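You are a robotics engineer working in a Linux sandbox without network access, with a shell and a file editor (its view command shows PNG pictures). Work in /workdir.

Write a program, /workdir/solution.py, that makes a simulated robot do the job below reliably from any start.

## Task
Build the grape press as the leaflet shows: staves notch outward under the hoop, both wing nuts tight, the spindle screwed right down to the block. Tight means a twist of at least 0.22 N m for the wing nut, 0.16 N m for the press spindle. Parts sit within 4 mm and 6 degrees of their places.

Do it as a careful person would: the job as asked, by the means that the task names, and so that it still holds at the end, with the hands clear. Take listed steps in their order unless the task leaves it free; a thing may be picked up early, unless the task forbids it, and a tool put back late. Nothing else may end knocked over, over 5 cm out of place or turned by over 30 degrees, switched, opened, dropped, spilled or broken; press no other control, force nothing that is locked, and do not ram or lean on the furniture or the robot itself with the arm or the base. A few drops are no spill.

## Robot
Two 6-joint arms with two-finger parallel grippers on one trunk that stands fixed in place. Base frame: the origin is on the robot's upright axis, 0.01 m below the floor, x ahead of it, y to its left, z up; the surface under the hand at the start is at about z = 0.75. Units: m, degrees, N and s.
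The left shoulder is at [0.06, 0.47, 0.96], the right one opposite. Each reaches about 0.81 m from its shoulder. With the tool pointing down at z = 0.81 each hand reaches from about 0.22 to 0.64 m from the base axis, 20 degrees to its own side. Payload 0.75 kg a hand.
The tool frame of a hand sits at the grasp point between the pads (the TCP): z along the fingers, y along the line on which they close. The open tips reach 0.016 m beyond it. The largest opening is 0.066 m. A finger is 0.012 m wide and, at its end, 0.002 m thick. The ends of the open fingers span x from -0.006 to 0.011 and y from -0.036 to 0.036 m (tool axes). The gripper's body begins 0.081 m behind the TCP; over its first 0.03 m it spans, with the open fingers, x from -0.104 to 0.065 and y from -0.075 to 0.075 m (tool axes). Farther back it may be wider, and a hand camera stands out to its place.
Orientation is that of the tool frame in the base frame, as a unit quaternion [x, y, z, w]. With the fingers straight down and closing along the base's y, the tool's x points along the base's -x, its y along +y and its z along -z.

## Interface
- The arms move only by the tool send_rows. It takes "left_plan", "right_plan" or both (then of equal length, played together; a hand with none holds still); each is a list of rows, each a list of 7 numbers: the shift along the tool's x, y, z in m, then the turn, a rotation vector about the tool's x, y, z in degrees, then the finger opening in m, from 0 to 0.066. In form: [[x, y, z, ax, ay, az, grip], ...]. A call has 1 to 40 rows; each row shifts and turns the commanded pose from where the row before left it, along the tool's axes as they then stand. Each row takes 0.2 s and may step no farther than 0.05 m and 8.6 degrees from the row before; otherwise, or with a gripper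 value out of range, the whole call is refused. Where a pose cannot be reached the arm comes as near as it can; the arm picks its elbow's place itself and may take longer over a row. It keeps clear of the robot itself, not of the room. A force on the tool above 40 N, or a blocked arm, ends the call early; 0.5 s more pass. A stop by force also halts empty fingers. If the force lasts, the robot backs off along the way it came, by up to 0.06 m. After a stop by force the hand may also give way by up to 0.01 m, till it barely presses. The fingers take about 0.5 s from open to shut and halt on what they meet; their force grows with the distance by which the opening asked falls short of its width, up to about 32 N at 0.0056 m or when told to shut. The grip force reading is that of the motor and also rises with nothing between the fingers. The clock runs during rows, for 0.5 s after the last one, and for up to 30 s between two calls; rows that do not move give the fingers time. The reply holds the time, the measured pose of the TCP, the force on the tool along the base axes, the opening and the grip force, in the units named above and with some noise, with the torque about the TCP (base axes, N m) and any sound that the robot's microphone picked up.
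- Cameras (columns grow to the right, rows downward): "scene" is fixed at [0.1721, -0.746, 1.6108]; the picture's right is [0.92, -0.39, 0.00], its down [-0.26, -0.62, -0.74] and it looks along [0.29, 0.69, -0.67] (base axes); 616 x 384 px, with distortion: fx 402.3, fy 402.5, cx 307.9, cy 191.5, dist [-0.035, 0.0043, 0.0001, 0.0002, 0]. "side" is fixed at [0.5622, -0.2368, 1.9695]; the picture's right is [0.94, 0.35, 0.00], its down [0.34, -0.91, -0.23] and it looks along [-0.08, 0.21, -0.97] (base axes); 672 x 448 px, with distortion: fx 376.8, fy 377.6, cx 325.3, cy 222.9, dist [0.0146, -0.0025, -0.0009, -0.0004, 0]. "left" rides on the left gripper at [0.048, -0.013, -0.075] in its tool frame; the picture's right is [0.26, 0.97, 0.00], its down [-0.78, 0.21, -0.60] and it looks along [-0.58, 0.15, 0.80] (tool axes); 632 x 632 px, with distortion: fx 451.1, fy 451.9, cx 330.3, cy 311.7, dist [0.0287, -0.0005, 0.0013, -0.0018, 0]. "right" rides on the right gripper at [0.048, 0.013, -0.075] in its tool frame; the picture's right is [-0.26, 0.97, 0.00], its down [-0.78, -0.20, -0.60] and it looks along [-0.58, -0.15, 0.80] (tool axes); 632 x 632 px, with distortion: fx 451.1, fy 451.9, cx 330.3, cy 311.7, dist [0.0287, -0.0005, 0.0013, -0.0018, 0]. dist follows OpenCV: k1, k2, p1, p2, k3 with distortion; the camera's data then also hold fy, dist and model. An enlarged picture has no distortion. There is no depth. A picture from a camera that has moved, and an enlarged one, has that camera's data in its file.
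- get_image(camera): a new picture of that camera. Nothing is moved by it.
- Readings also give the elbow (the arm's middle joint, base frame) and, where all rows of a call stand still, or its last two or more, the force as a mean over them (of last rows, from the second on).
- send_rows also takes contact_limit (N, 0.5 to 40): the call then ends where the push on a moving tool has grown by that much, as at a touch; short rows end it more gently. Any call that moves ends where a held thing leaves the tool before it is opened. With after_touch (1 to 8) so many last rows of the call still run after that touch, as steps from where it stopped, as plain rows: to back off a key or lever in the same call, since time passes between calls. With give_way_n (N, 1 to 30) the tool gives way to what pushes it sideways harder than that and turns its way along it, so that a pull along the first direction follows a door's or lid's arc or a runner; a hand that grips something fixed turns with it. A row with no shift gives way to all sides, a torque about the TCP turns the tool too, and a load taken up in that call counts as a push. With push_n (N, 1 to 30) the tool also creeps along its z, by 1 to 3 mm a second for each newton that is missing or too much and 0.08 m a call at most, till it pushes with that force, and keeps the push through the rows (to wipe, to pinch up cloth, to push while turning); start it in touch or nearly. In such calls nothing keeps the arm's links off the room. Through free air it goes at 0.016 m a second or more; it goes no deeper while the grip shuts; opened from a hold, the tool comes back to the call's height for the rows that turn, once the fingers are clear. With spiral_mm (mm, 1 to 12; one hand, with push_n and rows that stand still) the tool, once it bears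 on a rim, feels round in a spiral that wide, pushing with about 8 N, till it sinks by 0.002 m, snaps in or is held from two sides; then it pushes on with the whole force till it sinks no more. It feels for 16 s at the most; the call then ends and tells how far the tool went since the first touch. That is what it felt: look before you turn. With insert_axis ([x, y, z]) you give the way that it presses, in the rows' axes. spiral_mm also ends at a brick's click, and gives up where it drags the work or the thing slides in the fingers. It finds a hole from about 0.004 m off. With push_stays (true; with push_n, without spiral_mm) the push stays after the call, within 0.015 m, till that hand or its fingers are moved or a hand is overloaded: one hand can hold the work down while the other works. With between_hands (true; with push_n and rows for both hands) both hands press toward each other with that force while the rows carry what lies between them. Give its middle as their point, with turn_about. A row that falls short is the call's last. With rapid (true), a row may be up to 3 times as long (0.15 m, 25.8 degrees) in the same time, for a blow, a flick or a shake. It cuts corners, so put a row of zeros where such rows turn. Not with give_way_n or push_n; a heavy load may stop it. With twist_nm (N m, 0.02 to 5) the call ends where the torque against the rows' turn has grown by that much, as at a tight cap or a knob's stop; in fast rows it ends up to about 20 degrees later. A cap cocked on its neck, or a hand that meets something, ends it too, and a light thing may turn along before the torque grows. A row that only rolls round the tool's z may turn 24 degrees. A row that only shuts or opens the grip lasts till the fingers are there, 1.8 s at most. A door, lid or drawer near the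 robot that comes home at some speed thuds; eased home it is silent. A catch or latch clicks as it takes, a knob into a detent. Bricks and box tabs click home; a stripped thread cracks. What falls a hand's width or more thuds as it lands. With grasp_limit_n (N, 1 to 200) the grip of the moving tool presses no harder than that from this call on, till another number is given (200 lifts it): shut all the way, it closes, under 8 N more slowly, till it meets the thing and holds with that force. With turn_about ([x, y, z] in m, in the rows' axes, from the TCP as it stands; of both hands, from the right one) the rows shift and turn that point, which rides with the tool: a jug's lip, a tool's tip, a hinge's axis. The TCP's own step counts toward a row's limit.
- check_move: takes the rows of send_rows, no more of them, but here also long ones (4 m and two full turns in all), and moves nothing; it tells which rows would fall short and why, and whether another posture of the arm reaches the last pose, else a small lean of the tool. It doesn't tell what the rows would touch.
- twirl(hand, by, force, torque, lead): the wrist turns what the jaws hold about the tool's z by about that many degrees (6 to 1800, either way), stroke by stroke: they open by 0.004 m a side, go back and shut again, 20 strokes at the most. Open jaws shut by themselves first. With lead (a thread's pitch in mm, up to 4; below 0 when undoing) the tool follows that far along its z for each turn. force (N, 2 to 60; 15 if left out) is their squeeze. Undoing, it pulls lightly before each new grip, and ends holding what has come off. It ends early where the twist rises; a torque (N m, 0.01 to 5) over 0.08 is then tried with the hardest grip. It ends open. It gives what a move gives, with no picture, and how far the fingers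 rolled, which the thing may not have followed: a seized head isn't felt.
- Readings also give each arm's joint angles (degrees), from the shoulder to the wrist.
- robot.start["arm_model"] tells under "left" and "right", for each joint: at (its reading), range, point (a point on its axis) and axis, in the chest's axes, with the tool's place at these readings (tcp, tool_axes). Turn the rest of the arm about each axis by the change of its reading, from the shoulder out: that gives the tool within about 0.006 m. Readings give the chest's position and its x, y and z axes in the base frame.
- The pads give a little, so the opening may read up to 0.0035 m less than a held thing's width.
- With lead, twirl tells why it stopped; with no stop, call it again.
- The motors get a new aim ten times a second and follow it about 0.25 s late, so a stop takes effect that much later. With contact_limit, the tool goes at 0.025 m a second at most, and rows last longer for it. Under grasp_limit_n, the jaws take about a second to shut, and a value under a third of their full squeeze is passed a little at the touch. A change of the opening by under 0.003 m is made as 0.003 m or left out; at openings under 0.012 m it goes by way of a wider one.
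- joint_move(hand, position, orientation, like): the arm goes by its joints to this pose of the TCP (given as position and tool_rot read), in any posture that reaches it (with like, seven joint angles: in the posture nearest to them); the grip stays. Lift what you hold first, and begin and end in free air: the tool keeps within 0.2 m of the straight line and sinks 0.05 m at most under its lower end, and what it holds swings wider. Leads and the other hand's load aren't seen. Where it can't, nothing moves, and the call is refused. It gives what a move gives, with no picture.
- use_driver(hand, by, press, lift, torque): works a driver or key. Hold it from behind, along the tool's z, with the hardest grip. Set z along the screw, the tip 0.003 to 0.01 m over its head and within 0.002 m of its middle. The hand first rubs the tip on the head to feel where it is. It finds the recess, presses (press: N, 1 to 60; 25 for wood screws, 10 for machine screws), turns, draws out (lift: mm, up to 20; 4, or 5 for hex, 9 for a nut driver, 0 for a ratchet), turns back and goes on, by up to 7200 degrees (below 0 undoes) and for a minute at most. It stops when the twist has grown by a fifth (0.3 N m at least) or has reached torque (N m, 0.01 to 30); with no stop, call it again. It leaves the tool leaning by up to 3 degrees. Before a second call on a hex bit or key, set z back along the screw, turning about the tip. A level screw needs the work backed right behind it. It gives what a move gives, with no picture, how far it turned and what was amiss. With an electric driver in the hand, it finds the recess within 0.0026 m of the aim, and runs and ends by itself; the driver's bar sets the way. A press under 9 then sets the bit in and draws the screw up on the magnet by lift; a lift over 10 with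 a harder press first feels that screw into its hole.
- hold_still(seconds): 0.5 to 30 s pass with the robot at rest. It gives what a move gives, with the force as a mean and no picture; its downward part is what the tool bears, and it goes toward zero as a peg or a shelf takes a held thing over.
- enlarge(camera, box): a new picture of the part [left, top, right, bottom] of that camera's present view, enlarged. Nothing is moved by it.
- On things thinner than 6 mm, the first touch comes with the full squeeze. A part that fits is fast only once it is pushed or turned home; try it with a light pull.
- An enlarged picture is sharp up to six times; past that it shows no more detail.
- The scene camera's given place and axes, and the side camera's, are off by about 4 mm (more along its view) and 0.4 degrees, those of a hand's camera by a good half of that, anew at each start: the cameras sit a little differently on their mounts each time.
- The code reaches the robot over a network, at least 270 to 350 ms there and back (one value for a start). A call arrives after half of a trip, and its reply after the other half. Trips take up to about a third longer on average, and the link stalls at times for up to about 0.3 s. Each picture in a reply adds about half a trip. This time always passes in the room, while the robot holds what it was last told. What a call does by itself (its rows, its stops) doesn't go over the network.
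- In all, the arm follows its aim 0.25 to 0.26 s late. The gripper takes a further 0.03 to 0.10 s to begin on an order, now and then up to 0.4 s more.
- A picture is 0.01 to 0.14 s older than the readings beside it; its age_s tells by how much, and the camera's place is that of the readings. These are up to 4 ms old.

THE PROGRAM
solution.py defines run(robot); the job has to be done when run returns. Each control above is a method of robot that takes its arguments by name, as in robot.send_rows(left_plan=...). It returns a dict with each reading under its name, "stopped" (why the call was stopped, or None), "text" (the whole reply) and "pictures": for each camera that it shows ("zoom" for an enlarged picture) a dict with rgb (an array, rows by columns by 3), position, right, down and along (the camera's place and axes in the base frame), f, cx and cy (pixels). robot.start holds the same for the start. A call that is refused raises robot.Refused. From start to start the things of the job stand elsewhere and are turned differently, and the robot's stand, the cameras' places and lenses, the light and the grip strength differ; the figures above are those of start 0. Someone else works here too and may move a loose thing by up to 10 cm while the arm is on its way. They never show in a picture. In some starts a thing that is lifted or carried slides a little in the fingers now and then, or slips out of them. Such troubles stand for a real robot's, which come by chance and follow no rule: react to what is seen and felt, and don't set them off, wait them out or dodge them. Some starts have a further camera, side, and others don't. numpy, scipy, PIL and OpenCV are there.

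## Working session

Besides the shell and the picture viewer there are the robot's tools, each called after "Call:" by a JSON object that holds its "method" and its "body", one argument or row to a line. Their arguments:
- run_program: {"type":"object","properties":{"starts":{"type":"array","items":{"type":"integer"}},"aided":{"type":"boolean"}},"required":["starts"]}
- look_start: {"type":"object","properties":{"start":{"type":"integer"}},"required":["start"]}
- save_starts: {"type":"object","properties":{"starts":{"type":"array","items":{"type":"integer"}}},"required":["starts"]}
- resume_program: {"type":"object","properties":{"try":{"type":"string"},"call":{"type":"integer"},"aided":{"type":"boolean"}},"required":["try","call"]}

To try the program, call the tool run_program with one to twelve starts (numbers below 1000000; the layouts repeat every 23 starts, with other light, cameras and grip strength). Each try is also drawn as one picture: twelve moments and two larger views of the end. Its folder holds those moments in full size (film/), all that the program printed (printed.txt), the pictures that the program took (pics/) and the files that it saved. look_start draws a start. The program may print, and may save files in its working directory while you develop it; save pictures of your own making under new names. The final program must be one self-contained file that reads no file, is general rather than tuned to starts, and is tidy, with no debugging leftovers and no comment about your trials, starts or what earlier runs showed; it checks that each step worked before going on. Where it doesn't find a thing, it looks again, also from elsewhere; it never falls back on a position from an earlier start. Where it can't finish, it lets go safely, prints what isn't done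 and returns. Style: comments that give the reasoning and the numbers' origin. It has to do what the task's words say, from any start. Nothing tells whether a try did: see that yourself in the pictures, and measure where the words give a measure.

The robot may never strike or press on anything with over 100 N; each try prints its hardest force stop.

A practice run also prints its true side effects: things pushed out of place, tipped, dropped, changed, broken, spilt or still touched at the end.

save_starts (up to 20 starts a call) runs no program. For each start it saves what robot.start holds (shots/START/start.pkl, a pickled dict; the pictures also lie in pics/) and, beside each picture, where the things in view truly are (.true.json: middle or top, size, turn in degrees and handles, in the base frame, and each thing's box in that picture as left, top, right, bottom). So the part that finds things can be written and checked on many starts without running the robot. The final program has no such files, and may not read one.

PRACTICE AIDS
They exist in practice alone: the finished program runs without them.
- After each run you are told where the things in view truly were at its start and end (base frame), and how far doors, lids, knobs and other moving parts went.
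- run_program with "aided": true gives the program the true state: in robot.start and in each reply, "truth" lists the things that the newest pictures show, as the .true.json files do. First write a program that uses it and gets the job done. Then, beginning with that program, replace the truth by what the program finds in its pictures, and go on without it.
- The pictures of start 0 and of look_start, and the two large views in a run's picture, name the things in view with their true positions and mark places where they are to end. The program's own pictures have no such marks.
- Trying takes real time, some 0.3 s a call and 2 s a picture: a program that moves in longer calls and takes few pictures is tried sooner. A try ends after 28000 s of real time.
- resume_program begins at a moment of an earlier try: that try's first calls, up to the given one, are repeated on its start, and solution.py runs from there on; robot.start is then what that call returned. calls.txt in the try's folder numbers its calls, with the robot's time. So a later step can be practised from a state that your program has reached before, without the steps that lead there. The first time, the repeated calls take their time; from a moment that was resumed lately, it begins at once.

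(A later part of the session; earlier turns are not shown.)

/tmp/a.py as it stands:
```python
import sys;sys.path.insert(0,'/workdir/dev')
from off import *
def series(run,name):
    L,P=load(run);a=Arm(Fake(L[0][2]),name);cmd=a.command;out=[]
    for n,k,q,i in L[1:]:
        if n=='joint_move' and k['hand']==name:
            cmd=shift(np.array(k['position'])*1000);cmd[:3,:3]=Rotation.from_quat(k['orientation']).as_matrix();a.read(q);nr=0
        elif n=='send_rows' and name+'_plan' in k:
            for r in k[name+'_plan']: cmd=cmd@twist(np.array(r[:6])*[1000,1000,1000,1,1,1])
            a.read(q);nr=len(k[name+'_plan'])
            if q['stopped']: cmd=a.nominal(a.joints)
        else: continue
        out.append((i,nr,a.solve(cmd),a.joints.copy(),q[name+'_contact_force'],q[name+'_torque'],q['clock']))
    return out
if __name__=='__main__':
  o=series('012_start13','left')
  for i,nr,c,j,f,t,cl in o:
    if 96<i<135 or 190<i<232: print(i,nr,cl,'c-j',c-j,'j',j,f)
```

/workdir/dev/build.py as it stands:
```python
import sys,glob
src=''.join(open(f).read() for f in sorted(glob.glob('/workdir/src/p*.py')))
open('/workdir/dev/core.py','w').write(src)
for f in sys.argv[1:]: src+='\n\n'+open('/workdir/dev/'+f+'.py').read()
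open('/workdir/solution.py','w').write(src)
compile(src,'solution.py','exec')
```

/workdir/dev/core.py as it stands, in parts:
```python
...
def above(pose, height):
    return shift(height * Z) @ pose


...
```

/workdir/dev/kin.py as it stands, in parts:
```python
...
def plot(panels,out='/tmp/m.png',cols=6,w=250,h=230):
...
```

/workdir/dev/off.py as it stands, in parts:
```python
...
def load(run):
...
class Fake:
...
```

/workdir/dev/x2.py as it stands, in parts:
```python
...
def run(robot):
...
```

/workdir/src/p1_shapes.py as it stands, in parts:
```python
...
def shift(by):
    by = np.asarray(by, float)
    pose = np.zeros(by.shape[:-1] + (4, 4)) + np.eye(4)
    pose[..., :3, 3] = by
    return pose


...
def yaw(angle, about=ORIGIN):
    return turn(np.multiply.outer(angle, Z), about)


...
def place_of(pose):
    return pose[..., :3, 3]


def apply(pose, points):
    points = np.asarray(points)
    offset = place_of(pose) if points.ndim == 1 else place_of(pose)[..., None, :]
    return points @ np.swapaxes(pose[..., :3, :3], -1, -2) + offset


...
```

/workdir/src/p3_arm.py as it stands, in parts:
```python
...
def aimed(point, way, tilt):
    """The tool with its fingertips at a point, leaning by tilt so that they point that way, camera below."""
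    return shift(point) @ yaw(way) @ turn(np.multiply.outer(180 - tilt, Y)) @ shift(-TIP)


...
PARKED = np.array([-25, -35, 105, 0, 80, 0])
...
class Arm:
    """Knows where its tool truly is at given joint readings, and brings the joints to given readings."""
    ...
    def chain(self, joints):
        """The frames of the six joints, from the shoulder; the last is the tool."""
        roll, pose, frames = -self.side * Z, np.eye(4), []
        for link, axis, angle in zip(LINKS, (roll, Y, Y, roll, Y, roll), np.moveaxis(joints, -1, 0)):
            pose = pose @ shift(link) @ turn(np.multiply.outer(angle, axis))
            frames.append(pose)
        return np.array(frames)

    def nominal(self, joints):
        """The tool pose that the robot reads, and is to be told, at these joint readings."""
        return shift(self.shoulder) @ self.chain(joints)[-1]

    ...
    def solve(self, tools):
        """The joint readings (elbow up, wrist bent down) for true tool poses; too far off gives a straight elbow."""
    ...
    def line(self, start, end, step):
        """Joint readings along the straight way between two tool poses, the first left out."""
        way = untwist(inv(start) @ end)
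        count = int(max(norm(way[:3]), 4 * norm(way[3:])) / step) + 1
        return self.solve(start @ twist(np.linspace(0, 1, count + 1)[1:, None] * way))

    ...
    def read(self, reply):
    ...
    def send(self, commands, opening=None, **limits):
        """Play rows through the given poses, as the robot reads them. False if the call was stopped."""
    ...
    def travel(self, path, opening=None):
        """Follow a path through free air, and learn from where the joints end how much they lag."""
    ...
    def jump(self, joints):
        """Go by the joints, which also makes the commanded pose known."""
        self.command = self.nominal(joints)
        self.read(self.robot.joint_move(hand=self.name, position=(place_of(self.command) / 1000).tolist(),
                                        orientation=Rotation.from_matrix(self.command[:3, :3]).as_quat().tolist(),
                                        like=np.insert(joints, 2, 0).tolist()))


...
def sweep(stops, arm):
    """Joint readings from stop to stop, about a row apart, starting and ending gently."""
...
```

Call:
{"method": "run_program", "body": {
  "starts": [0,13],
  "aided": true
}}

```text
start 0: the program ran to its end; ended at 399 s after 272 calls; force stops 0; side effects: none; picture: runs/013_start0/film.png
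truly, at the start (base frame, m): oak stave middle [0.621, 0.494, 0.797], turned -146.0 degrees; oak stave middle [0.477, 0.391, 0.797], turned 177.0 degrees; oak stave middle [0.474, 0.326, 0.797], turned 177.0 degrees; oak stave middle [0.386, 0.227, 0.797], turned 55.0 degrees; oak stave middle [0.746, 0.49, 0.797], turned 73.0 degrees; oak stave middle [0.567, 0.386, 0.797], turned 177.0 degrees; oak stave middle [0.563, 0.321, 0.797], turned 177.0 degrees; oak stave middle [0.668, 0.208, 0.797], turned 56.0 degrees; iron hoop middle [0.693, 0.353, 0.757], turned -82.0 degrees; pressing plate middle [0.325, -0.058, 0.77], turned -65.0 degrees; pressing block middle [0.529, -0.184, 0.792], turned -65.0 degrees; press beam middle [0.641, -0.332, 0.761], turned -85.0 degrees; wing nut middle [0.303, -0.242, 0.761], turned 141.0 degrees; wing nut middle [0.401, -0.303, 0.761], turned 139.0 degrees; press spindle middle [0.505, -0.289, 0.767], turned -140.0 degrees
truly, at the end (base frame, m): oak stave middle [0.621, 0.494, 0.797], turned -146.0 degrees; oak stave middle [0.477, 0.391, 0.797], turned 177.0 degrees; oak stave middle [0.474, 0.326, 0.797], turned 177.0 degrees; oak stave middle [0.386, 0.227, 0.797], turned 55.0 degrees; oak stave middle [0.746, 0.49, 0.797], turned 73.0 degrees; oak stave middle [0.567, 0.386, 0.797], turned 177.0 degrees; oak stave middle [0.563, 0.321, 0.797], turned 177.0 degrees; oak stave middle [0.668, 0.208, 0.797], turned 56.0 degrees; iron hoop middle [0.693, 0.353, 0.757], turned -82.0 degrees; pressing plate middle [0.325, -0.058, 0.77], turned -65.0 degrees; pressing block middle [0.529, -0.184, 0.792], turned -65.0 degrees; press beam middle [0.641, -0.332, 0.761], turned -85.0 degrees; wing nut middle [0.303, -0.242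, 0.761], turned 141.0 degrees; wing nut middle [0.401, -0.303, 0.761], turned 139.0 degrees; press spindle middle [0.505, -0.289, 0.767], turned -140.0 degrees
700 0.6 [8, 10, 9, 9, 10, 9, 5] [0.7 0.5 2. ] [1.1 0.7 2.3] [-34.7  49.9  49.   -0.3  41.5   0.4]
700 0.3 [4, 9, 5, 11, 10, 10, 8] [-0.  -0.2  1.3] [0.3 1.3 1.8] [-35.1  52.1  43.7  -0.5  44.6   0.2]
600 0.6 [7, 9, 10, 10, 9, 7, 2] [-0.3 -0.1  0.6] [1.5 0.7 1.5] [-40.2  38.7  62.7  16.4  59.  -41.1]
600 0.3 [9, 7, 2, 10, 2, 4, 9] [ 0.2 -0.1 -0. ] [0.7 0.6 1.4] [-40.1  38.9  64.3  16.8  57.4 -41.8]

start 13: the program ran to its end; ended at 366 s after 253 calls; force stops 0; side effects: none; picture: runs/013_start13/film.png
truly, at the start (base frame, m): oak stave middle [0.308, 0.388, 0.796], turned 118.0 degrees; oak stave middle [0.421, 0.319, 0.796], turned -176.0 degrees; oak stave middle [0.352, 0.303, 0.796], turned 153.0 degrees; oak stave middle [0.43, 0.189, 0.796], turned -176.0 degrees; oak stave middle [0.524, 0.436, 0.796], turned 28.0 degrees; oak stave middle [0.511, 0.325, 0.796], turned -176.0 degrees; oak stave middle [0.515, 0.261, 0.796], turned -176.0 degrees; oak stave middle [0.495, 0.152, 0.796], turned 70.0 degrees; iron hoop middle [0.683, 0.299, 0.755], turned -29.0 degrees; pressing plate middle [0.397, -0.207, 0.769], turned -27.0 degrees; pressing block middle [0.639, -0.106, 0.791], turned 154.0 degrees; press beam middle [0.688, -0.31, 0.759], turned -86.0 degrees; wing nut middle [0.28, -0.227, 0.76], turned -108.0 degrees; wing nut middle [0.471, -0.401, 0.76], turned -1.0 degrees; press spindle middle [0.537, -0.277, 0.766], turned -91.0 degrees
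truly, at the end (base frame, m): oak stave middle [0.308, 0.388, 0.796], turned 118.0 degrees; oak stave middle [0.421, 0.319, 0.796], turned -176.0 degrees; oak stave middle [0.352, 0.303, 0.796], turned 153.0 degrees; oak stave middle [0.43, 0.189, 0.796], turned -176.0 degrees; oak stave middle [0.524, 0.436, 0.796], turned 28.0 degrees; oak stave middle [0.511, 0.325, 0.796], turned -176.0 degrees; oak stave middle [0.515, 0.261, 0.796], turned -176.0 degrees; oak stave middle [0.495, 0.152, 0.796], turned 70.0 degrees; iron hoop middle [0.683, 0.299, 0.755], turned -29.0 degrees; pressing plate middle [0.397, -0.207, 0.769], turned -27.0 degrees; pressing block middle [0.639, -0.106, 0.791], turned 154.0 degrees; press beam middle [0.688, -0.31, 0.759], turned -86.0 degrees; wing nut middle [0.28, -0.227, 0.76], turned -108.0 degrees; wing nut middle [0.471, -0.401, 0.76], turned -1.0 degrees; press spindle middle [0.537, -0.277, 0.766], turned -91.0 degrees
700 0.6 [5, 9, 3, 12, 9, 10, 10] [-0.4 -0.1 -1.2] [0.6 0.6 1.2] [-34.7  50.6  47.2  -0.3  42.7   0.5]
700 0.3 [11, 9, 9, 9, 6, 9, 9] [-0.2  0.5 -0.7] [1.2 0.5 1.9] [-35.   51.5  44.7  -0.3  43.7   0.1]
600 0.6 [9, 5, 5, 3, 2, 9, 2] [0.2 0.3 0.8] [1.3 0.7 1.8] [-40.2  38.7  62.7  16.4  58.8 -41.2]
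600 0.3 [8, 4, 6, 4, 2, 9, 7] [-0.1  0.1  0.4] [0.9 0.7 1.5] [-40.   39.   64.   16.8  57.6 -41.5]
```

```bash
cd /workdir && cat > /tmp/b.py <<'E'
import sys;sys.path.insert(0,'/tmp')
from a import *
from kin import plot
def tau3(a,j,f):
    F=a.chain(j);p=place_of(F[5]);ax=F[1][:3,1]
    return -np.array([np.cross(-a.side*Z,p),np.cross(ax,p-place_of(F[1])),np.cross(ax,p-place_of(F[2]))])/1000@f
if __name__=='__main__':
  pan=[]
  for run in('013_start0','013_start13'):
    L,P=load(run);a=Arm(Fake(L[0][2]),'right');o=series(run,'right')[3:]
    C=np.array([x[2] for x in o]);J=np.array([x[3] for x in o]);d=np.diff(J,axis=0,prepend=J[:1]);n=np.arange(len(o))
    for k in(0,1,2,4):
        up,dn=d[:,k]>.06,d[:,k]<-.06;st=~up&~dn
        pan.append((f'j{k} c-j',*[(n[m],(C-J)[m,k]) for m in(up,dn,st)]))
    if run[-1]=='0':
      for x in o[70:100]: print(x[0],x[1],'c',x[2][[0,1,2,4]],'j',x[3][[0,1,2,4]],'c-j',(x[2]-x[3])[[0,1,2,4]],tau3(a,x[3],x[4]))
  plot(pan,cols=2,w=900,h=260)
E
rm -f /tmp/m.png;OMP_NUM_THREADS=1 python3 /tmp/b.py
```

```text
74 2 c [-34.872  48.827  48.715  41.519] j [-34.577  49.454  48.98   41.398] c-j [-0.295 -0.627 -0.265  0.121] [-0.293  4.786  4.463]
75 2 c [-34.92   48.534  48.802  41.869] j [-34.695  49.471  48.962  41.577] c-j [-0.225 -0.938 -0.161  0.291] [-0.604  3.095  3.558]
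76 2 c [-34.806  49.232  48.795  41.278] j [-34.701  49.872  48.983  41.495] c-j [-0.105 -0.639 -0.189 -0.217] [0.051 2.421 0.818]
77 5 c [-35.169  49.725  40.497  48.74 ] j [-34.952  50.284  41.403  48.71 ] c-j [-0.217 -0.559 -0.907  0.029] [-1.405 -3.605 -7.127]
78 4 c [-35.01   50.149  44.196  44.798] j [-35.013  50.558  44.639  45.06 ] c-j [ 0.003 -0.409 -0.443 -0.262] [1.008 4.271 3.339]
79 2 c [-34.916  50.952  44.327  43.987] j [-35.     51.107  44.916  43.912] c-j [ 0.084 -0.155 -0.589  0.074] [0.26  4.518 4.005]
80 2 c [-34.886  50.944  44.521  43.936] j [-34.973  51.115  45.376  43.673] c-j [ 0.087 -0.171 -0.855  0.263] [-0.031  5.123  4.978]
81 2 c [-34.881  50.388  44.843  43.524] j [-34.911  51.126  45.374  43.567] c-j [ 0.03  -0.738 -0.531 -0.043] [ 0.664  1.074 -0.23 ]
82 2 c [-34.945  51.183  44.842  43.271] j [-34.904  51.583  45.362  43.372] c-j [-0.041 -0.4   -0.521 -0.101] [0.192 2.053 0.019]
83 5 c [-34.793  46.602  42.344  47.402] j [-34.722  49.836  43.087  47.473] c-j [-0.071 -3.233 -0.743 -0.071] [ 0.852 -6.553 -4.713]
84 4 c [-35.003  49.661  45.959  43.529] j [-34.814  49.974  46.684  43.295] c-j [-0.189 -0.313 -0.726  0.234] [0.008 4.986 4.969]
85 2 c [-34.996  50.435  46.143  42.773] j [-34.816  51.205  46.363  43.265] c-j [-0.18  -0.769 -0.22  -0.491] [-0.018 -3.385 -7.34 ]
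86 2 c [-34.995  47.904  45.918  42.921] j [-34.809  51.183  45.989  43.297] c-j [-0.187 -3.278 -0.071 -0.375] [-0.124 -5.58  -4.35 ]
87 2 c [-35.002  48.022  45.656  43.563] j [-34.809  51.184  45.975  43.284] c-j [-0.193 -3.162 -0.319  0.279] [-0.989 -0.975  3.009]
88 2 c [-35.005  47.998  45.647  43.64 ] j [-34.868  51.189  45.982  43.688] c-j [-0.138 -3.191 -0.335 -0.047] [-0.752 -4.511 -1.85 ]
89 2 c [-34.876  47.952  45.651  43.165] j [-34.874  50.883  46.373  42.882] c-j [-0.001 -2.931 -0.722  0.283] [-0.269  1.991  7.212]
90 2 c [-34.805  48.182  45.925  43.388] j [-34.894  50.842  46.604  43.488] c-j [ 0.09  -2.659 -0.678 -0.1  ] [-0.61  -5.29  -5.077]
91 2 c [-34.757  48.143  46.086  42.634] j [-34.884  50.901  46.499  42.498] c-j [ 0.128 -2.758 -0.412  0.135] [0.575 1.446 5.716]
92 2 c [-34.73   48.201  46.013  43.226] j [-34.872  50.892  46.566  42.772] c-j [ 0.142 -2.691 -0.552  0.454] [-0.311 -1.114  2.513]
93 2 c [-34.722  50.72   46.06   42.723] j [-34.874  50.879  46.911  42.417] c-j [ 0.151 -0.16  -0.851  0.306] [-0.218  4.457  4.079]
94 5 c [-35.404  45.158  44.2    46.816] j [-35.258  48.278  45.242  46.355] c-j [-0.146 -3.12  -1.042  0.461] [-0.804 -5.95  -3.697]
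95 5 c [-35.315  48.36   47.655  43.133] j [-35.259  48.399  48.488  42.89 ] c-j [-0.056 -0.039 -0.833  0.243] [-0.063  4.712  4.357]
96 4 c [-35.339  48.89   48.672  41.653] j [-35.291  49.124  49.364  41.561] c-j [-0.048 -0.234 -0.692  0.092] [-0.302  2.124  0.737]
97 2 c [-35.303  48.413  48.689  41.518] j [-35.306  49.334  49.429  41.513] c-j [ 0.003 -0.922 -0.74   0.005] [-0.236 -2.445 -4.94 ]
98 2 c [-35.246  46.046  48.734  41.432] j [-35.25   48.597  50.176  40.781] c-j [ 0.004 -2.551 -1.442  0.651] [ 0.841 -1.142  3.703]
99 2 c [-35.303  48.446  49.257  40.925] j [-35.217  48.734  50.366  40.56 ] c-j [-0.086 -0.289 -1.108  0.365] [ 0.408  0.424 -2.492]
100 2 c [-35.388  48.789  49.39   40.561] j [-35.204  49.143  50.323  40.205] c-j [-0.184 -0.354 -0.933  0.355] [0.01  2.38  0.631]
101 5 c [-35.295  45.108  44.304  46.76 ] j [-35.197  47.979  45.792  46.001] c-j [-0.098 -2.87  -1.488  0.759] [-0.023 -5.285 -2.902]
102 5 c [-35.312  48.368  47.705  43.095] j [-35.198  48.79   47.75   43.06 ] c-j [-0.114 -0.422 -0.045  0.035] [-0.476  5.614  4.864]
103 2 c [-35.351  48.67   47.04   44.143] j [-35.232  49.249  47.807  43.725] c-j [-0.118 -0.579 -0.768  0.418] [-0.714 -2.159 -5.908]
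```

View /tmp/m.png

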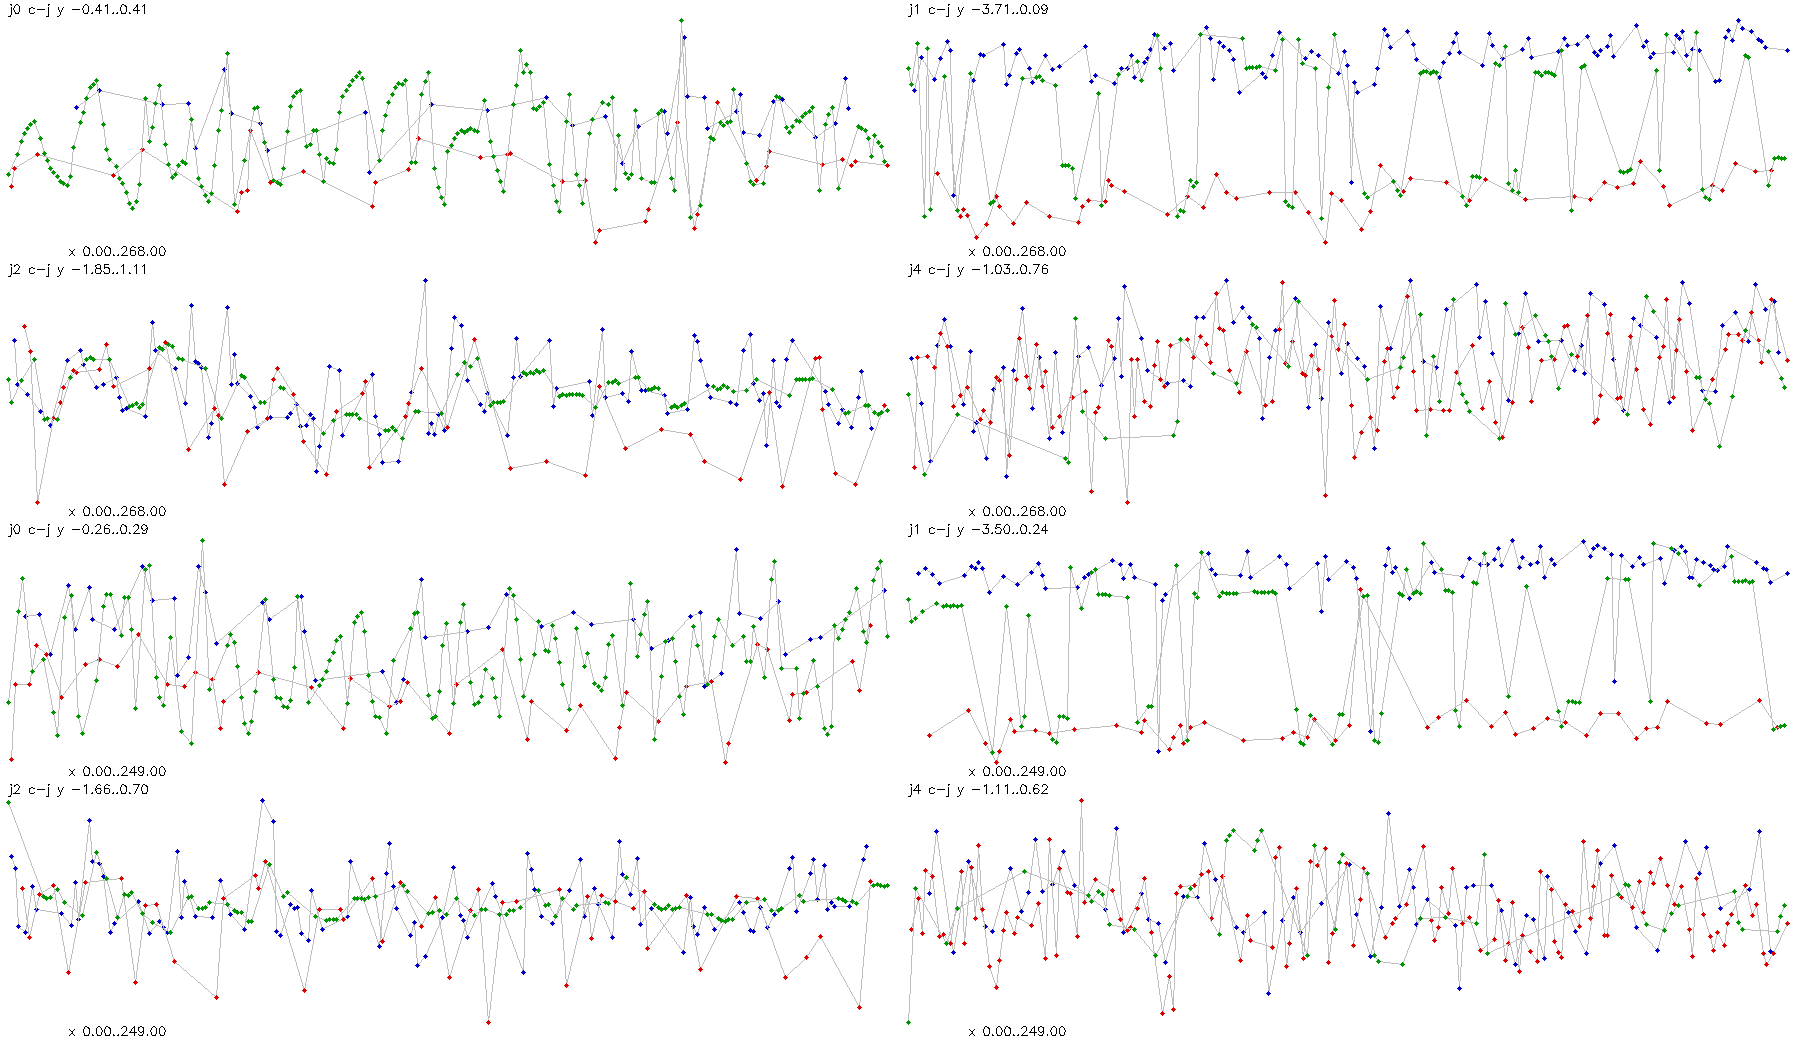

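```bash
cd /workdir && cat > /tmp/b2.py <<'E'
import sys;sys.path.insert(0,'/tmp')
from b import *
D=[]
for run in('013_start0','013_start13','012_start0','012_start13'):
  L,P=load(run)
  for h in('left','right'):
    a=Arm(Fake(L[0][2]),h);prev=None
    for n,k,q,i in L[1:]:
        if n=='send_rows' and h+'_plan' in k:
            a.read(q);r=np.array(k[h+'_plan']);f=np.array(q[h+'_contact_force'])
            if prev is not None and len(r)==2 and a.joints[2]<70: D.append((norm(r[0,:3])*1000,norm(r[0,3:6]),norm(f-prev[0]),norm((a.joints-prev[1])[3:])))
            prev=f,a.joints
D=np.array(D);B=[-1,0,.003,.01,.03,.1,.2,.3,.5,.7,1,1.5,2,3,5,10]
for a,b in zip(B,B[1:]):
    m=(D[:,0]>a)&(D[:,0]<=b);print(a,b,m.sum(),np.sqrt(np.mean(D[m]**2,0)) if m.any() else '')
m=(D[:,0]>0)&(D[:,0]<.7);print(D[m][np.argsort(D[m,0])].round(2).tolist())
E
OMP_NUM_THREADS=1 python3 /tmp/b2.py
```

```text
-1 0 27 [0.    0.    9.641 0.657]
0 0.003 1 [0.003 0.    1.703 0.   ]
0.003 0.01 1 [0.008 0.001 0.911 0.1  ]
0.01 0.03 0 
0.03 0.1 2 [0.048 0.051 1.177 0.071]
0.1 0.2 12 [0.161 0.047 6.378 0.078]
0.2 0.3 12 [0.259 0.065 7.789 0.451]
0.3 0.5 20 [ 0.4    0.151 12.687  0.39 ]
0.5 0.7 11 [0.622 0.241 9.326 0.352]
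0.7 1 20 [0.857 0.188 9.22  0.471]
1 1.5 55 [ 1.242  0.408 14.497  0.556]
1.5 2 43 [ 1.732  0.388 15.689  0.475]
2 3 65 [ 2.479  0.515 13.979  0.541]
3 5 81 [ 3.994  0.523 13.192  0.619]
5 10 100 [ 7.46   0.731 17.551  0.88 ]
[[0.0, 0.0, 1.7, 0.0], [0.01, 0.0, 0.91, 0.1], [0.05, 0.05, 1.27, 0.1], [0.05, 0.05, 1.08, 0.0], [0.1, 0.03, 1.58, 0.02], [0.13, 0.04, 1.3, 0.0], [0.13, 0.01, 0.71, 0.0], [0.14, 0.01, 7.57, 0.1], [0.14, 0.08, 0.35, 0.0], [0.16, 0.05, 13.41, 0.07], [0.17, 0.01, 2.41, 0.0], [0.17, 0.01, 5.76, 0.14], [0.18, 0.01, 0.9, 0.0], [0.18, 0.02, 1.21, 0.0], [0.19, 0.11, 14.17, 0.06], [0.2, 0.02, 2.06, 0.18], [0.22, 0.02, 10.18, 0.09], [0.22, 0.05, 1.2, 0.0], [0.23, 0.08, 15.41, 0.94], [0.23, 0.1, 4.9, 0.22], [0.24, 0.03, 7.77, 0.2], [0.26, 0.07, 10.41, 0.87], [0.26, 0.08, 1.94, 0.0], [0.27, 0.02, 0.75, 0.01], [0.28, 0.08, 13.5, 0.72], [0.29, 0.07, 1.63, 0.0], [0.29, 0.05, 0.85, 0.0], [0.29, 0.06, 1.64, 0.43], [0.3, 0.08, 15.73, 0.01], [0.3, 0.02, 12.38, 0.01], [0.31, 0.02, 3.25, 0.13], [0.32, 0.04, 2.4, 0.2], [0.32, 0.1, 14.78, 0.01], [0.34, 0.08, 1.02, 0.0], [0.36, 0.16, 1.32, 0.09], [0.36, 0.07, 0.9, 0.0], [0.37, 0.05, 2.44, 0.01], [0.4, 0.07, 28.27, 0.22], [0.41, 0.03, 5.6, 0.0], [0.41, 0.04, 6.97, 0.06], [0.41, 0.53, 17.27, 1.0], [0.43, 0.09, 26.48, 0.63], [0.44, 0.07, 0.54, 0.0], [0.46, 0.06, 9.82, 0.26], [0.48, 0.21, 4.86, 1.08], [0.48, 0.21, 1.89, 0.0], [0.5, 0.05, 22.23, 0.02], [0.5, 0.02, 8.82, 0.53], [0.51, 0.07, 2.22, 0.1], [0.54, 0.2, 20.63, 0.44], [0.57, 0.14, 1.27, 0.0], [0.57, 0.1, 9.68, 0.02], [0.62, 0.05, 8.69, 0.1], [0.63, 0.24, 6.11, 0.85], [0.66, 0.19, 15.65, 0.21], [0.67, 0.33, 2.17, 0.0], [0.67, 0.09, 8.11, 0.01], [0.68, 0.55, 1.57, 0.62], [0.69, 0.22, 0.46, 0.0]]
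```

```bash
cd /workdir && cat > dev/x2.py <<'E'
@guarded
def run(robot):
    np.set_printoptions(precision=2)
    a=Arm(robot,'right');a.travel(sweep([a.joints,PARKED],a));a.jump(PARKED)
    T=aimed(np.array([60,-470,1000])+apply(yaw(-35.),640*X),-35,35)
    for name,d,rows in(('pitch',.02,15),('pitch',.05,6),('pitch',.3,1),('roll',.5,1),('roll',.5,10),('z',.05,20),('z',.1,10),('z',.25,8),('z',.5,4),('z',1,2),('z',2,1),('z',6,1)):
        a.travel(sweep([a.joints,a.solve(above(T,25))],a));a.travel(a.line(a.tool,T,5));E=[]
        for i in range(13):
            c=a.solve(a.command);k=np.arange(1,rows+1)[:,None]*d
            cmds=shift(-k*Z)@a.command if name=='z' else a.nominal(c+k*np.eye(6)[4 if name=='pitch' else 5])
            a.send([*cmds,cmds[-1]]);E.append(a.solve(a.command)-a.joints)
        E=np.array(E)[2:];print(name,d,rows,'mean',E.mean(0),'step sd',np.diff(E,axis=0).std(0))
E
python3 dev/build.py tools x2
```

```text
(no output)
```

Call:
{"method": "run_program", "body": {
  "starts": [0],
  "aided": true
}}

```text
start 0: the program ran to its end; ended at 436 s after 182 calls; force stops 0; side effects: none; picture: runs/014_start0/film.png
truly, at the start (base frame, m): oak stave middle [0.621, 0.494, 0.797], turned -146.0 degrees; oak stave middle [0.477, 0.391, 0.797], turned 177.0 degrees; oak stave middle [0.474, 0.326, 0.797], turned 177.0 degrees; oak stave middle [0.386, 0.227, 0.797], turned 55.0 degrees; oak stave middle [0.746, 0.49, 0.797], turned 73.0 degrees; oak stave middle [0.567, 0.386, 0.797], turned 177.0 degrees; oak stave middle [0.563, 0.321, 0.797], turned 177.0 degrees; oak stave middle [0.668, 0.208, 0.797], turned 56.0 degrees; iron hoop middle [0.693, 0.353, 0.757], turned -82.0 degrees; pressing plate middle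 [0.325, -0.058, 0.77], turned -65.0 degrees; pressing block middle [0.529, -0.184, 0.792], turned -65.0 degrees; press beam middle [0.641, -0.332, 0.761], turned -85.0 degrees; wing nut middle [0.303, -0.242, 0.761], turned 141.0 degrees; wing nut middle [0.401, -0.303, 0.761], turned 139.0 degrees; press spindle middle [0.505, -0.289, 0.767], turned -140.0 degrees
truly, at the end (base frame, m): oak stave middle [0.621, 0.494, 0.797], turned -146.0 degrees; oak stave middle [0.477, 0.391, 0.797], turned 177.0 degrees; oak stave middle [0.474, 0.326, 0.797], turned 177.0 degrees; oak stave middle [0.386, 0.227, 0.797], turned 55.0 degrees; oak stave middle [0.746, 0.49, 0.797], turned 73.0 degrees; oak stave middle [0.567, 0.386, 0.797], turned 177.0 degrees; oak stave middle [0.563, 0.321, 0.797], turned 177.0 degrees; oak stave middle [0.668, 0.208, 0.797], turned 56.0 degrees; iron hoop middle [0.693, 0.353, 0.757], turned -82.0 degrees; pressing plate middle [0.325, -0.058, 0.77], turned -65.0 degrees; pressing block middle [0.529, -0.184, 0.792], turned -65.0 degrees; press beam middle [0.641, -0.332, 0.761], turned -85.0 degrees; wing nut middle [0.303, -0.242, 0.761], turned 141.0 degrees; wing nut middle [0.401, -0.303, 0.761], turned 139.0 degrees; press spindle middle [0.505, -0.289, 0.767], turned -140.0 degrees
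pitch 0.02 15 mean [ 0.02 -1.7  -2.26 -0.23  1.    0.3 ] step sd [0.01 0.1  0.17 0.1  0.26 0.  ]
pitch 0.05 6 mean [-0.05  0.86 -3.9  -0.23  1.97  0.2 ] step sd [0.04 0.04 0.25 0.13 0.44 0.04]
pitch 0.3 1 mean [ 0.05  0.99 -4.08 -0.02  2.18  0.02] step sd [0.03 0.02 0.1  0.12 0.25 0.08]
roll 0.5 1 mean [ 0.03  0.92 -3.6  -0.07  1.7   0.23] step sd [0.01 0.01 0.07 0.13 0.05 0.23]
roll 0.5 10 mean [-0.    0.71 -3.85 -0.15  1.77  0.3 ] step sd [0.02 0.02 0.06 0.1  0.19 0.25]
z 0.05 20 mean [-0.18  0.66 -1.25 -0.06 -0.57 -0.4 ] step sd [0.   0.   0.   0.01 0.   0.  ]
z 0.1 10 mean [ 0.08  0.33 -2.09 -0.46 -0.24  0.45] step sd [0.01 0.02 0.29 0.   0.18 0.  ]
z 0.25 8 mean [ 0.12  0.82 -1.51 -0.22 -0.55  0.22] step sd [0.02 0.09 0.12 0.03 0.1  0.03]
z 0.5 4 mean [-0.01 -1.02 -0.36 -0.35 -1.02  0.38] step sd [0.02 0.03 0.16 0.03 0.16 0.03]
z 1 2 mean [ 0.08 -1.96  0.38 -0.03 -1.51  0.44] step sd [0.03 0.02 0.28 0.01 0.15 0.06]
z 2 1 mean [-0.08 -1.84  0.22  0.1  -1.2   0.14] step sd [0.01 0.03 0.17 0.03 0.1  0.  ]
z 6 1 mean [-0.08 -0.74  0.1   0.1  -1.14 -0.1 ] step sd [0.01 0.08 0.25 0.   0.17 0.03]
```

```bash
cd /workdir && cat > /tmp/b2.py <<'E'
import sys;sys.path.insert(0,'/tmp')
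from b import *
np.set_printoptions(precision=2)
L,P=load('014_start0');a=Arm(Fake(L[0][2]),'right');K={i:k for n,k,q,i in L}
for x in series('014_start0','right')[2:]:
    ph=(x[0]-3)%15
    if ph in(1,2,3,8,14) or 33<x[0]<60: print(x[0],x[1],np.array(K[x[0]]['right_plan'][0][:6])*[1000,1000,1000,1,1,1],'j',x[3][[1,2,4,5]],'c-j',(x[2]-x[3])[[1,2,4,5]],tau3(a,x[3],x[4])[1:])
E
OMP_NUM_THREADS=1 python3 /tmp/b2.py; sed -n '5p;36p' runs/014_start0/calls.txt | cut -c1-400
```

```text
4 8 [ -8.6    3.73 -20.67  -0.02  -1.68  -0.21] j [34.28 54.39 56.    0.4 ] c-j [-2.71  0.08 -0.6   0.2 ] [2.41 7.69]
5 16 [ 0.07 -0.   -0.    0.    0.02 -0.  ] j [33.8  55.59 55.29  0.3 ] c-j [-2.23 -1.12  0.4   0.3 ] [2.38 7.59]
6 16 [ 0.07 -0.   -0.    0.    0.02 -0.  ] j [33.8 55.4 56.   0.3] c-j [-2.23 -0.92  0.    0.3 ] [-1.5   1.38]
11 16 [ 0.07 -0.   -0.    0.    0.02  0.  ] j [33.2  56.62 56.82  0.3 ] c-j [-1.63 -2.15  0.68  0.3 ] [-3.06 -1.98]
17 16 [ 0.07 -0.   -0.    0.    0.02  0.  ] j [32.91 57.69 57.89  0.3 ] c-j [-1.34 -3.22  1.41  0.3 ] [1.23 5.45]
19 7 [10.65  1.71  5.81  0.1   1.02 -0.08] j [33.67 56.8  54.72  0.2 ] c-j [ 1.28 -3.44  1.59 -0.05] [3.84 3.29]
20 7 [ 0.17 -0.   -0.    0.    0.05  0.  ] j [33.73 56.81 54.7   0.1 ] c-j [ 1.21 -3.46  1.9   0.05] [4.05 3.87]
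21 7 [ 0.17 -0.   -0.    0.    0.05 -0.  ] j [33.91 56.89 55.19  0.1 ] c-j [ 1.03 -3.53  1.72  0.05] [-0.38 -2.96]
26 7 [ 0.17 -0.   -0.    0.    0.05  0.  ] j [34.03 57.22 56.4   0.  ] c-j [ 0.91 -3.86  2.    0.15] [1.6  0.84]
32 7 [ 0.17 -0.   -0.    0.    0.05 -0.  ] j [34.07 57.67 58.29 -0.1 ] c-j [ 0.87 -4.31  1.92  0.25] [-3.84 -7.33]
34 6 [11.81 -0.33  6.16 -0.11  1.14  0.06] j [34.11 56.59 54.89  0.  ] c-j [ 0.98 -3.23  1.48  0.19] [4.44 4.41]
35 2 [ 1.05 -0.   -0.    0.    0.3  -0.  ] j [34.08 57.08 54.69  0.  ] c-j [ 1.01 -3.72  1.98  0.19] [4.84 4.91]
36 2 [ 1.05 -0.   -0.    0.    0.3  -0.  ] j [34.09 57.08 54.99  0.  ] c-j [ 1.   -3.72  1.98  0.19] [1.87 1.28]
37 2 [ 1.05 -0.   -0.    0.    0.3  -0.  ] j [34.1  57.05 55.16  0.  ] c-j [ 0.99 -3.69  2.11  0.19] [2.22 1.95]
38 2 [ 1.05 -0.   -0.    0.    0.3   0.  ] j [34.09 57.34 55.26  0.  ] c-j [ 1.   -3.98  2.31  0.19] [0.9  0.78]
39 2 [ 1.05 -0.   -0.    0.    0.3  -0.  ] j [34.12 57.32 55.71  0.  ] c-j [ 0.96 -3.96  2.16  0.19] [1.22 0.98]
40 2 [ 1.05 -0.   -0.    0.    0.3  -0.  ] j [34.1 57.4 56.1  0.1] c-j [ 0.98 -4.04  2.07  0.09] [-0.49 -0.68]
41 2 [ 1.05 -0.   -0.    0.    0.3  -0.  ] j [34.09 57.49 56.09  0.1 ] c-j [ 1.   -4.13  2.37  0.09] [3.84 4.64]
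42 2 [ 1.05 -0.   -0.    0.    0.3   0.  ] j [34.11 57.49 56.29  0.3 ] c-j [ 0.97 -4.13  2.48 -0.11] [1.82 2.12]
43 2 [ 1.05 -0.   -0.    0.    0.3  -0.  ] j [34.1 57.5 56.8  0.2] c-j [ 0.99 -4.14  2.26 -0.01] [-0.16 -0.61]
44 2 [ 1.05 -0.   -0.    0.    0.3  -0.  ] j [34.1  57.58 57.28  0.3 ] c-j [ 0.99 -4.22  2.09 -0.11] [-1.33 -2.85]
45 2 [ 1.05 -0.   -0.    0.    0.3   0.  ] j [34.1  57.57 57.28  0.3 ] c-j [ 0.98 -4.21  2.39 -0.11] [2.02 2.91]
46 2 [ 1.05 -0.   -0.    0.    0.3  -0.  ] j [34.08 57.58 58.09  0.3 ] c-j [ 1.   -4.22  1.87 -0.11] [-3.38 -7.12]
47 2 [ 1.05 -0.   -0.    0.    0.3  -0.  ] j [34.07 57.47 58.39  0.3 ] c-j [ 1.02 -4.11  1.88 -0.11] [-3.49 -7.55]
48 5 [ 7.64 -0.59  4.8   0.14  0.73  0.14] j [34.1  51.99 59.49  0.2 ] c-j [ 1.42 -4.86  2.37 -0.1 ] [-3.99 -7.97]
49 6 [ 9.51  0.46  5.17  0.1   0.64 -0.04] j [34.18 56.48 55.29  0.2 ] c-j [ 0.91 -3.12  1.08 -0.2 ] [4.36 4.68]
50 2 [0.  0.  0.  0.  0.  0.5] j [34.18 56.48 55.29  0.2 ] c-j [ 0.91 -3.12  1.08  0.3 ] [4.24 4.6 ]
51 2 [-0.   0.   0.   0.  -0.   0.5] j [34.18 56.48 55.2   0.8 ] c-j [ 0.91 -3.12  1.17  0.2 ] [3.12 2.71]
52 2 [ 0.   0.   0.   0.  -0.   0.5] j [34.19 56.72 54.82  1.4 ] c-j [ 0.89 -3.36  1.55  0.1 ] [3.88 4.33]
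53 2 [-0.  -0.  -0.   0.  -0.   0.5] j [34.18 56.78 54.69  2.1 ] c-j [ 0.91 -3.42  1.68 -0.1 ] [4.16 4.41]
54 2 [ 0.   0.  -0.   0.   0.   0.5] j [34.19 56.77 54.68  2.1 ] c-j [ 0.9  -3.41  1.69  0.4 ] [3.84 4.22]
55 2 [-0.   0.  -0.  -0.  -0.   0.5] j [34.18 56.85 54.67  2.5 ] c-j [ 0.91 -3.49  1.7   0.5 ] [3.34 4.18]
56 2 [ 0.   0.  -0.  -0.  -0.   0.5] j [34.17 56.89 54.7   2.9 ] c-j [ 0.91 -3.53  1.67  0.6 ] [1.52 0.09]
57 2 [ 0.   0.  -0.  -0.  -0.   0.5] j [34.16 57.1  54.61  3.8 ] c-j [ 0.93 -3.74  1.75  0.2 ] [2.39 3.02]
58 2 [-0.   0.  -0.  -0.  -0.   0.5] j [34.16 57.1  54.61  4.3 ] c-j [ 0.93 -3.74  1.75  0.2 ] [1.95 1.88]
59 2 [ 0.  -0.  -0.  -0.   0.   0.5] j [34.15 57.1  54.62  4.7 ] c-j [ 0.93 -3.74  1.75  0.3 ] [-1.66 -3.9 ]
62 2 [ 0.  -0.   0.   0.   0.   0.5] j [34.18 57.08 54.69  6.5 ] c-j [ 0.9  -3.72  1.68  0.  ] [-1.73 -5.14]
64 6 [ 8.48 -0.72  2.44  0.15  0.7  -0.01] j [34.33 56.4  55.39  0.1 ] c-j [ 0.76 -3.04  0.98 -0.15] [3.87 4.65]
65 11 [ 0.   0.   0.  -0.   0.   0.5] j [34.38 57.28 54.59  4.5 ] c-j [ 0.7  -3.92  1.78  0.45] [0.79 0.36]
66 11 [-0.  -0.   0.   0.   0.   0.5] j [34.36 57.3  54.58  9.8 ] c-j [ 0.73 -3.94  1.79  0.15] [-0.92 -2.65]
71 11 [-0.  -0.   0.  -0.  -0.   0.5] j [34.38 57.28 54.49 34.4 ] c-j [ 0.71 -3.91  1.88  0.55] [-1.27 -2.67]
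77 11 [-0.   0.  -0.  -0.  -0.   0.5] j [34.38 57.09 54.5  64.9 ] c-j [ 0.7  -3.73  1.87  0.05] [3.74 4.2 ]
79 6 [7.35 0.57 0.83 0.09 0.41 0.09] j [34.38 56.17 55.38  0.  ] c-j [ 0.69 -2.81  0.98 -0.4 ] [4.31 4.35]
80 21 [0.03 0.   0.04 0.   0.   0.  ] j [34.38 56.17 55.38  0.  ] c-j [ 0.69 -2.61  0.79 -0.4 ] [4.42 4.51]
81 21 [0.03 0.   0.04 0.   0.   0.  ] j [34.38 56.17 55.38  0.  ] c-j [ 0.68 -2.41  0.59 -0.4 ] [3.97 4.26]
86 21 [0.03 0.   0.04 0.   0.   0.  ] j [34.39 56.19 55.39  0.  ] c-j [ 0.66 -1.44 -0.38 -0.4 ] [4.37 4.43]
92 21 [0.03 0.   0.04 0.   0.   0.  ] j [34.4  56.19 55.39  0.  ] c-j [ 0.66 -0.32 -1.52 -0.39] [4.52 4.42]
94 8 [-11.41   0.5  -29.91  -0.03  -2.25  -0.03] j [34.18 53.29 56.9  -0.8 ] c-j [ 0.41  0.24 -1.4   0.45] [4.6  4.21]
95 11 [ 0.06  0.    0.08  0.   -0.    0.  ] j [34.17 54.69 56.3  -0.8 ] c-j [ 0.41 -0.95 -1.    0.45] [4.07 5.6 ]
96 11 [ 0.06  0.    0.08  0.   -0.    0.  ] j [34.17 55.07 55.98 -0.8 ] c-j [ 0.4  -1.13 -0.88  0.45] [3.74 5.34]
101 11 [ 0.06  0.    0.08  0.   -0.    0.  ] j [34.22 56.6  54.59 -0.8 ] c-j [ 0.33 -1.66 -0.46  0.45] [3.93 5.78]
107 11 [ 0.06  0.    0.08  0.   -0.    0.  ] j [34.23 58.92 52.71 -0.8 ] c-j [ 0.32 -2.84  0.28  0.46] [3.56 6.4 ]
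109 5 [11.25 -0.89  5.26 -0.08  1.22  0.07] j [34.22 55.99 55.69 -0.1 ] c-j [ 0.87 -2.64  0.02  0.3 ] [3.64 5.29]
110 9 [ 0.15  0.    0.2  -0.    0.   -0.  ] j [34.2  56.58 55.19 -0.1 ] c-j [ 0.88 -2.82  0.13  0.3 ] [1.23 1.47]
111 9 [ 0.15  0.    0.2  -0.    0.   -0.  ] j [34.2  56.59 54.99 -0.1 ] c-j [ 0.87 -2.43 -0.07  0.31] [ 0.53 -0.59]
116 9 [ 0.15  0.    0.2  -0.    0.   -0.  ] j [34.24 57.62 53.51  0.  ] c-j [ 0.83 -1.57 -0.48  0.22] [4.4  4.54]
122 9 [ 0.15  0.    0.2  -0.    0.   -0.  ] j [34.5 59.  51.7  0. ] c-j [ 0.69 -0.86 -0.88  0.23] [4.28 4.19]
124 9 [-14.61   1.38 -31.87  -0.08  -2.84  -0.1 ] j [33.09 55.16 55.77 -0.1 ] c-j [-0.84 -1.28 -0.64  0.3 ] [1.8  6.31]
125 5 [ 0.31 -0.    0.39  0.    0.    0.  ] j [33.09 55.16 55.57 -0.1 ] c-j [-0.88 -0.83 -0.84  0.3 ] [2.68 6.15]
126 5 [ 0.31 -0.    0.39  0.    0.    0.  ] j [33.07 55.16 55.38 -0.1 ] c-j [-0.88 -0.39 -1.06  0.3 ] [3.05 6.2 ]
131 5 [ 0.31 -0.    0.39  0.    0.    0.  ] j [33.12 56.91 53.5  -0.2 ] c-j [-1.03 -0.07 -1.16  0.4 ] [2.97 6.09]
137 5 [ 0.31 -0.    0.39  0.    0.    0.  ] j [33.12 59.61 51.1  -0.2 ] c-j [-1.03 -0.48 -1.05  0.4 ] [2.2  6.26]
139 8 [-14.91  -0.58 -29.68  -0.06  -3.06  -0.  ] j [33.63 53.98 56.27 -0.1 ] c-j [-1.9  -0.13 -1.18  0.5 ] [2.14 7.58]
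140 3 [ 0.63 -0.01  0.77  0.    0.   -0.  ] j [33.47 54.73 55.7  -0.1 ] c-j [-1.79 -0.43 -1.01  0.5 ] [-1.82  0.83]
141 3 [ 0.63 -0.01  0.77  0.    0.   -0.  ] j [33.49 54.7  55.7  -0.1 ] c-j [-1.84  0.05 -1.43  0.5 ] [0.92 4.65]
146 3 [ 0.63 -0.01  0.77  0.    0.   -0.  ] j [33.49 56.1  54.   -0.1 ] c-j [-1.96  0.76 -1.73  0.5 ] [2.49 7.12]
152 3 [ 0.63 -0.01  0.77  0.    0.   -0.  ] j [33.5  58.72 51.42  0.1 ] c-j [-2.    0.47 -1.45  0.29] [2.29 7.17]
154 8 [-11.79   1.04 -22.93  -0.13  -2.26   0.11] j [34.42 54.51 55.7   0.2 ] c-j [-2.21  0.3  -1.24  0.06] [2.27 7.63]
155 2 [ 1.25 -0.01  1.56 -0.    0.    0.  ] j [34.43 54.92 55.31  0.2 ] c-j [-2.25  0.31 -1.25  0.05] [1.86 7.54]
156 2 [ 1.25 -0.01  1.56 -0.    0.    0.  ] j [34.41 55.37 54.87  0.1 ] c-j [-2.25  0.28 -1.21  0.15] [2.72 7.77]
161 2 [ 1.25 -0.01  1.56 -0.    0.    0.  ] j [33.91 57.43 52.92  0.1 ] c-j [-1.8   0.23 -1.21  0.14] [2.45 6.84]
167 2 [ 1.25 -0.01  1.56 -0.    0.    0.  ] j [33.98 59.19 50.9   0.1 ] c-j [-1.83  0.68 -1.45  0.14] [0.9  4.34]
169 7 [ -7.11   0.49 -16.15  -0.11  -1.87   0.16] j [34.8  54.22 55.91  0.  ] c-j [-1.23 -0.01 -0.84  0.05] [0.63 3.16]
170 2 [ 3.62 -0.03  4.78  0.   -0.   -0.  ] j [34.81 55.31 55.    0.  ] c-j [-1.28  0.12 -1.11  0.05] [3.26 6.45]
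171 2 [ 3.62 -0.03  4.78  0.   -0.   -0.  ] j [34.82 56.06 54.16  0.1 ] c-j [-1.3   0.54 -1.42 -0.06] [3.01 6.11]
176 2 [ 3.62 -0.03  4.78  0.   -0.   -0.  ] j [34.91 61.66 48.27  0.1 ] c-j [-1.01  0.03 -0.99 -0.09] [2.82 5.9 ]
182 2 [ 3.62 -0.03  4.78  0.   -0.   -0.  ] j [34.97 66.38 42.39  0.  ] c-j [ 0.19  0.07 -1.14 -0.04] [4.31 4.54]
5 16.0 s send_rows
36 105.6 s send_rows
```

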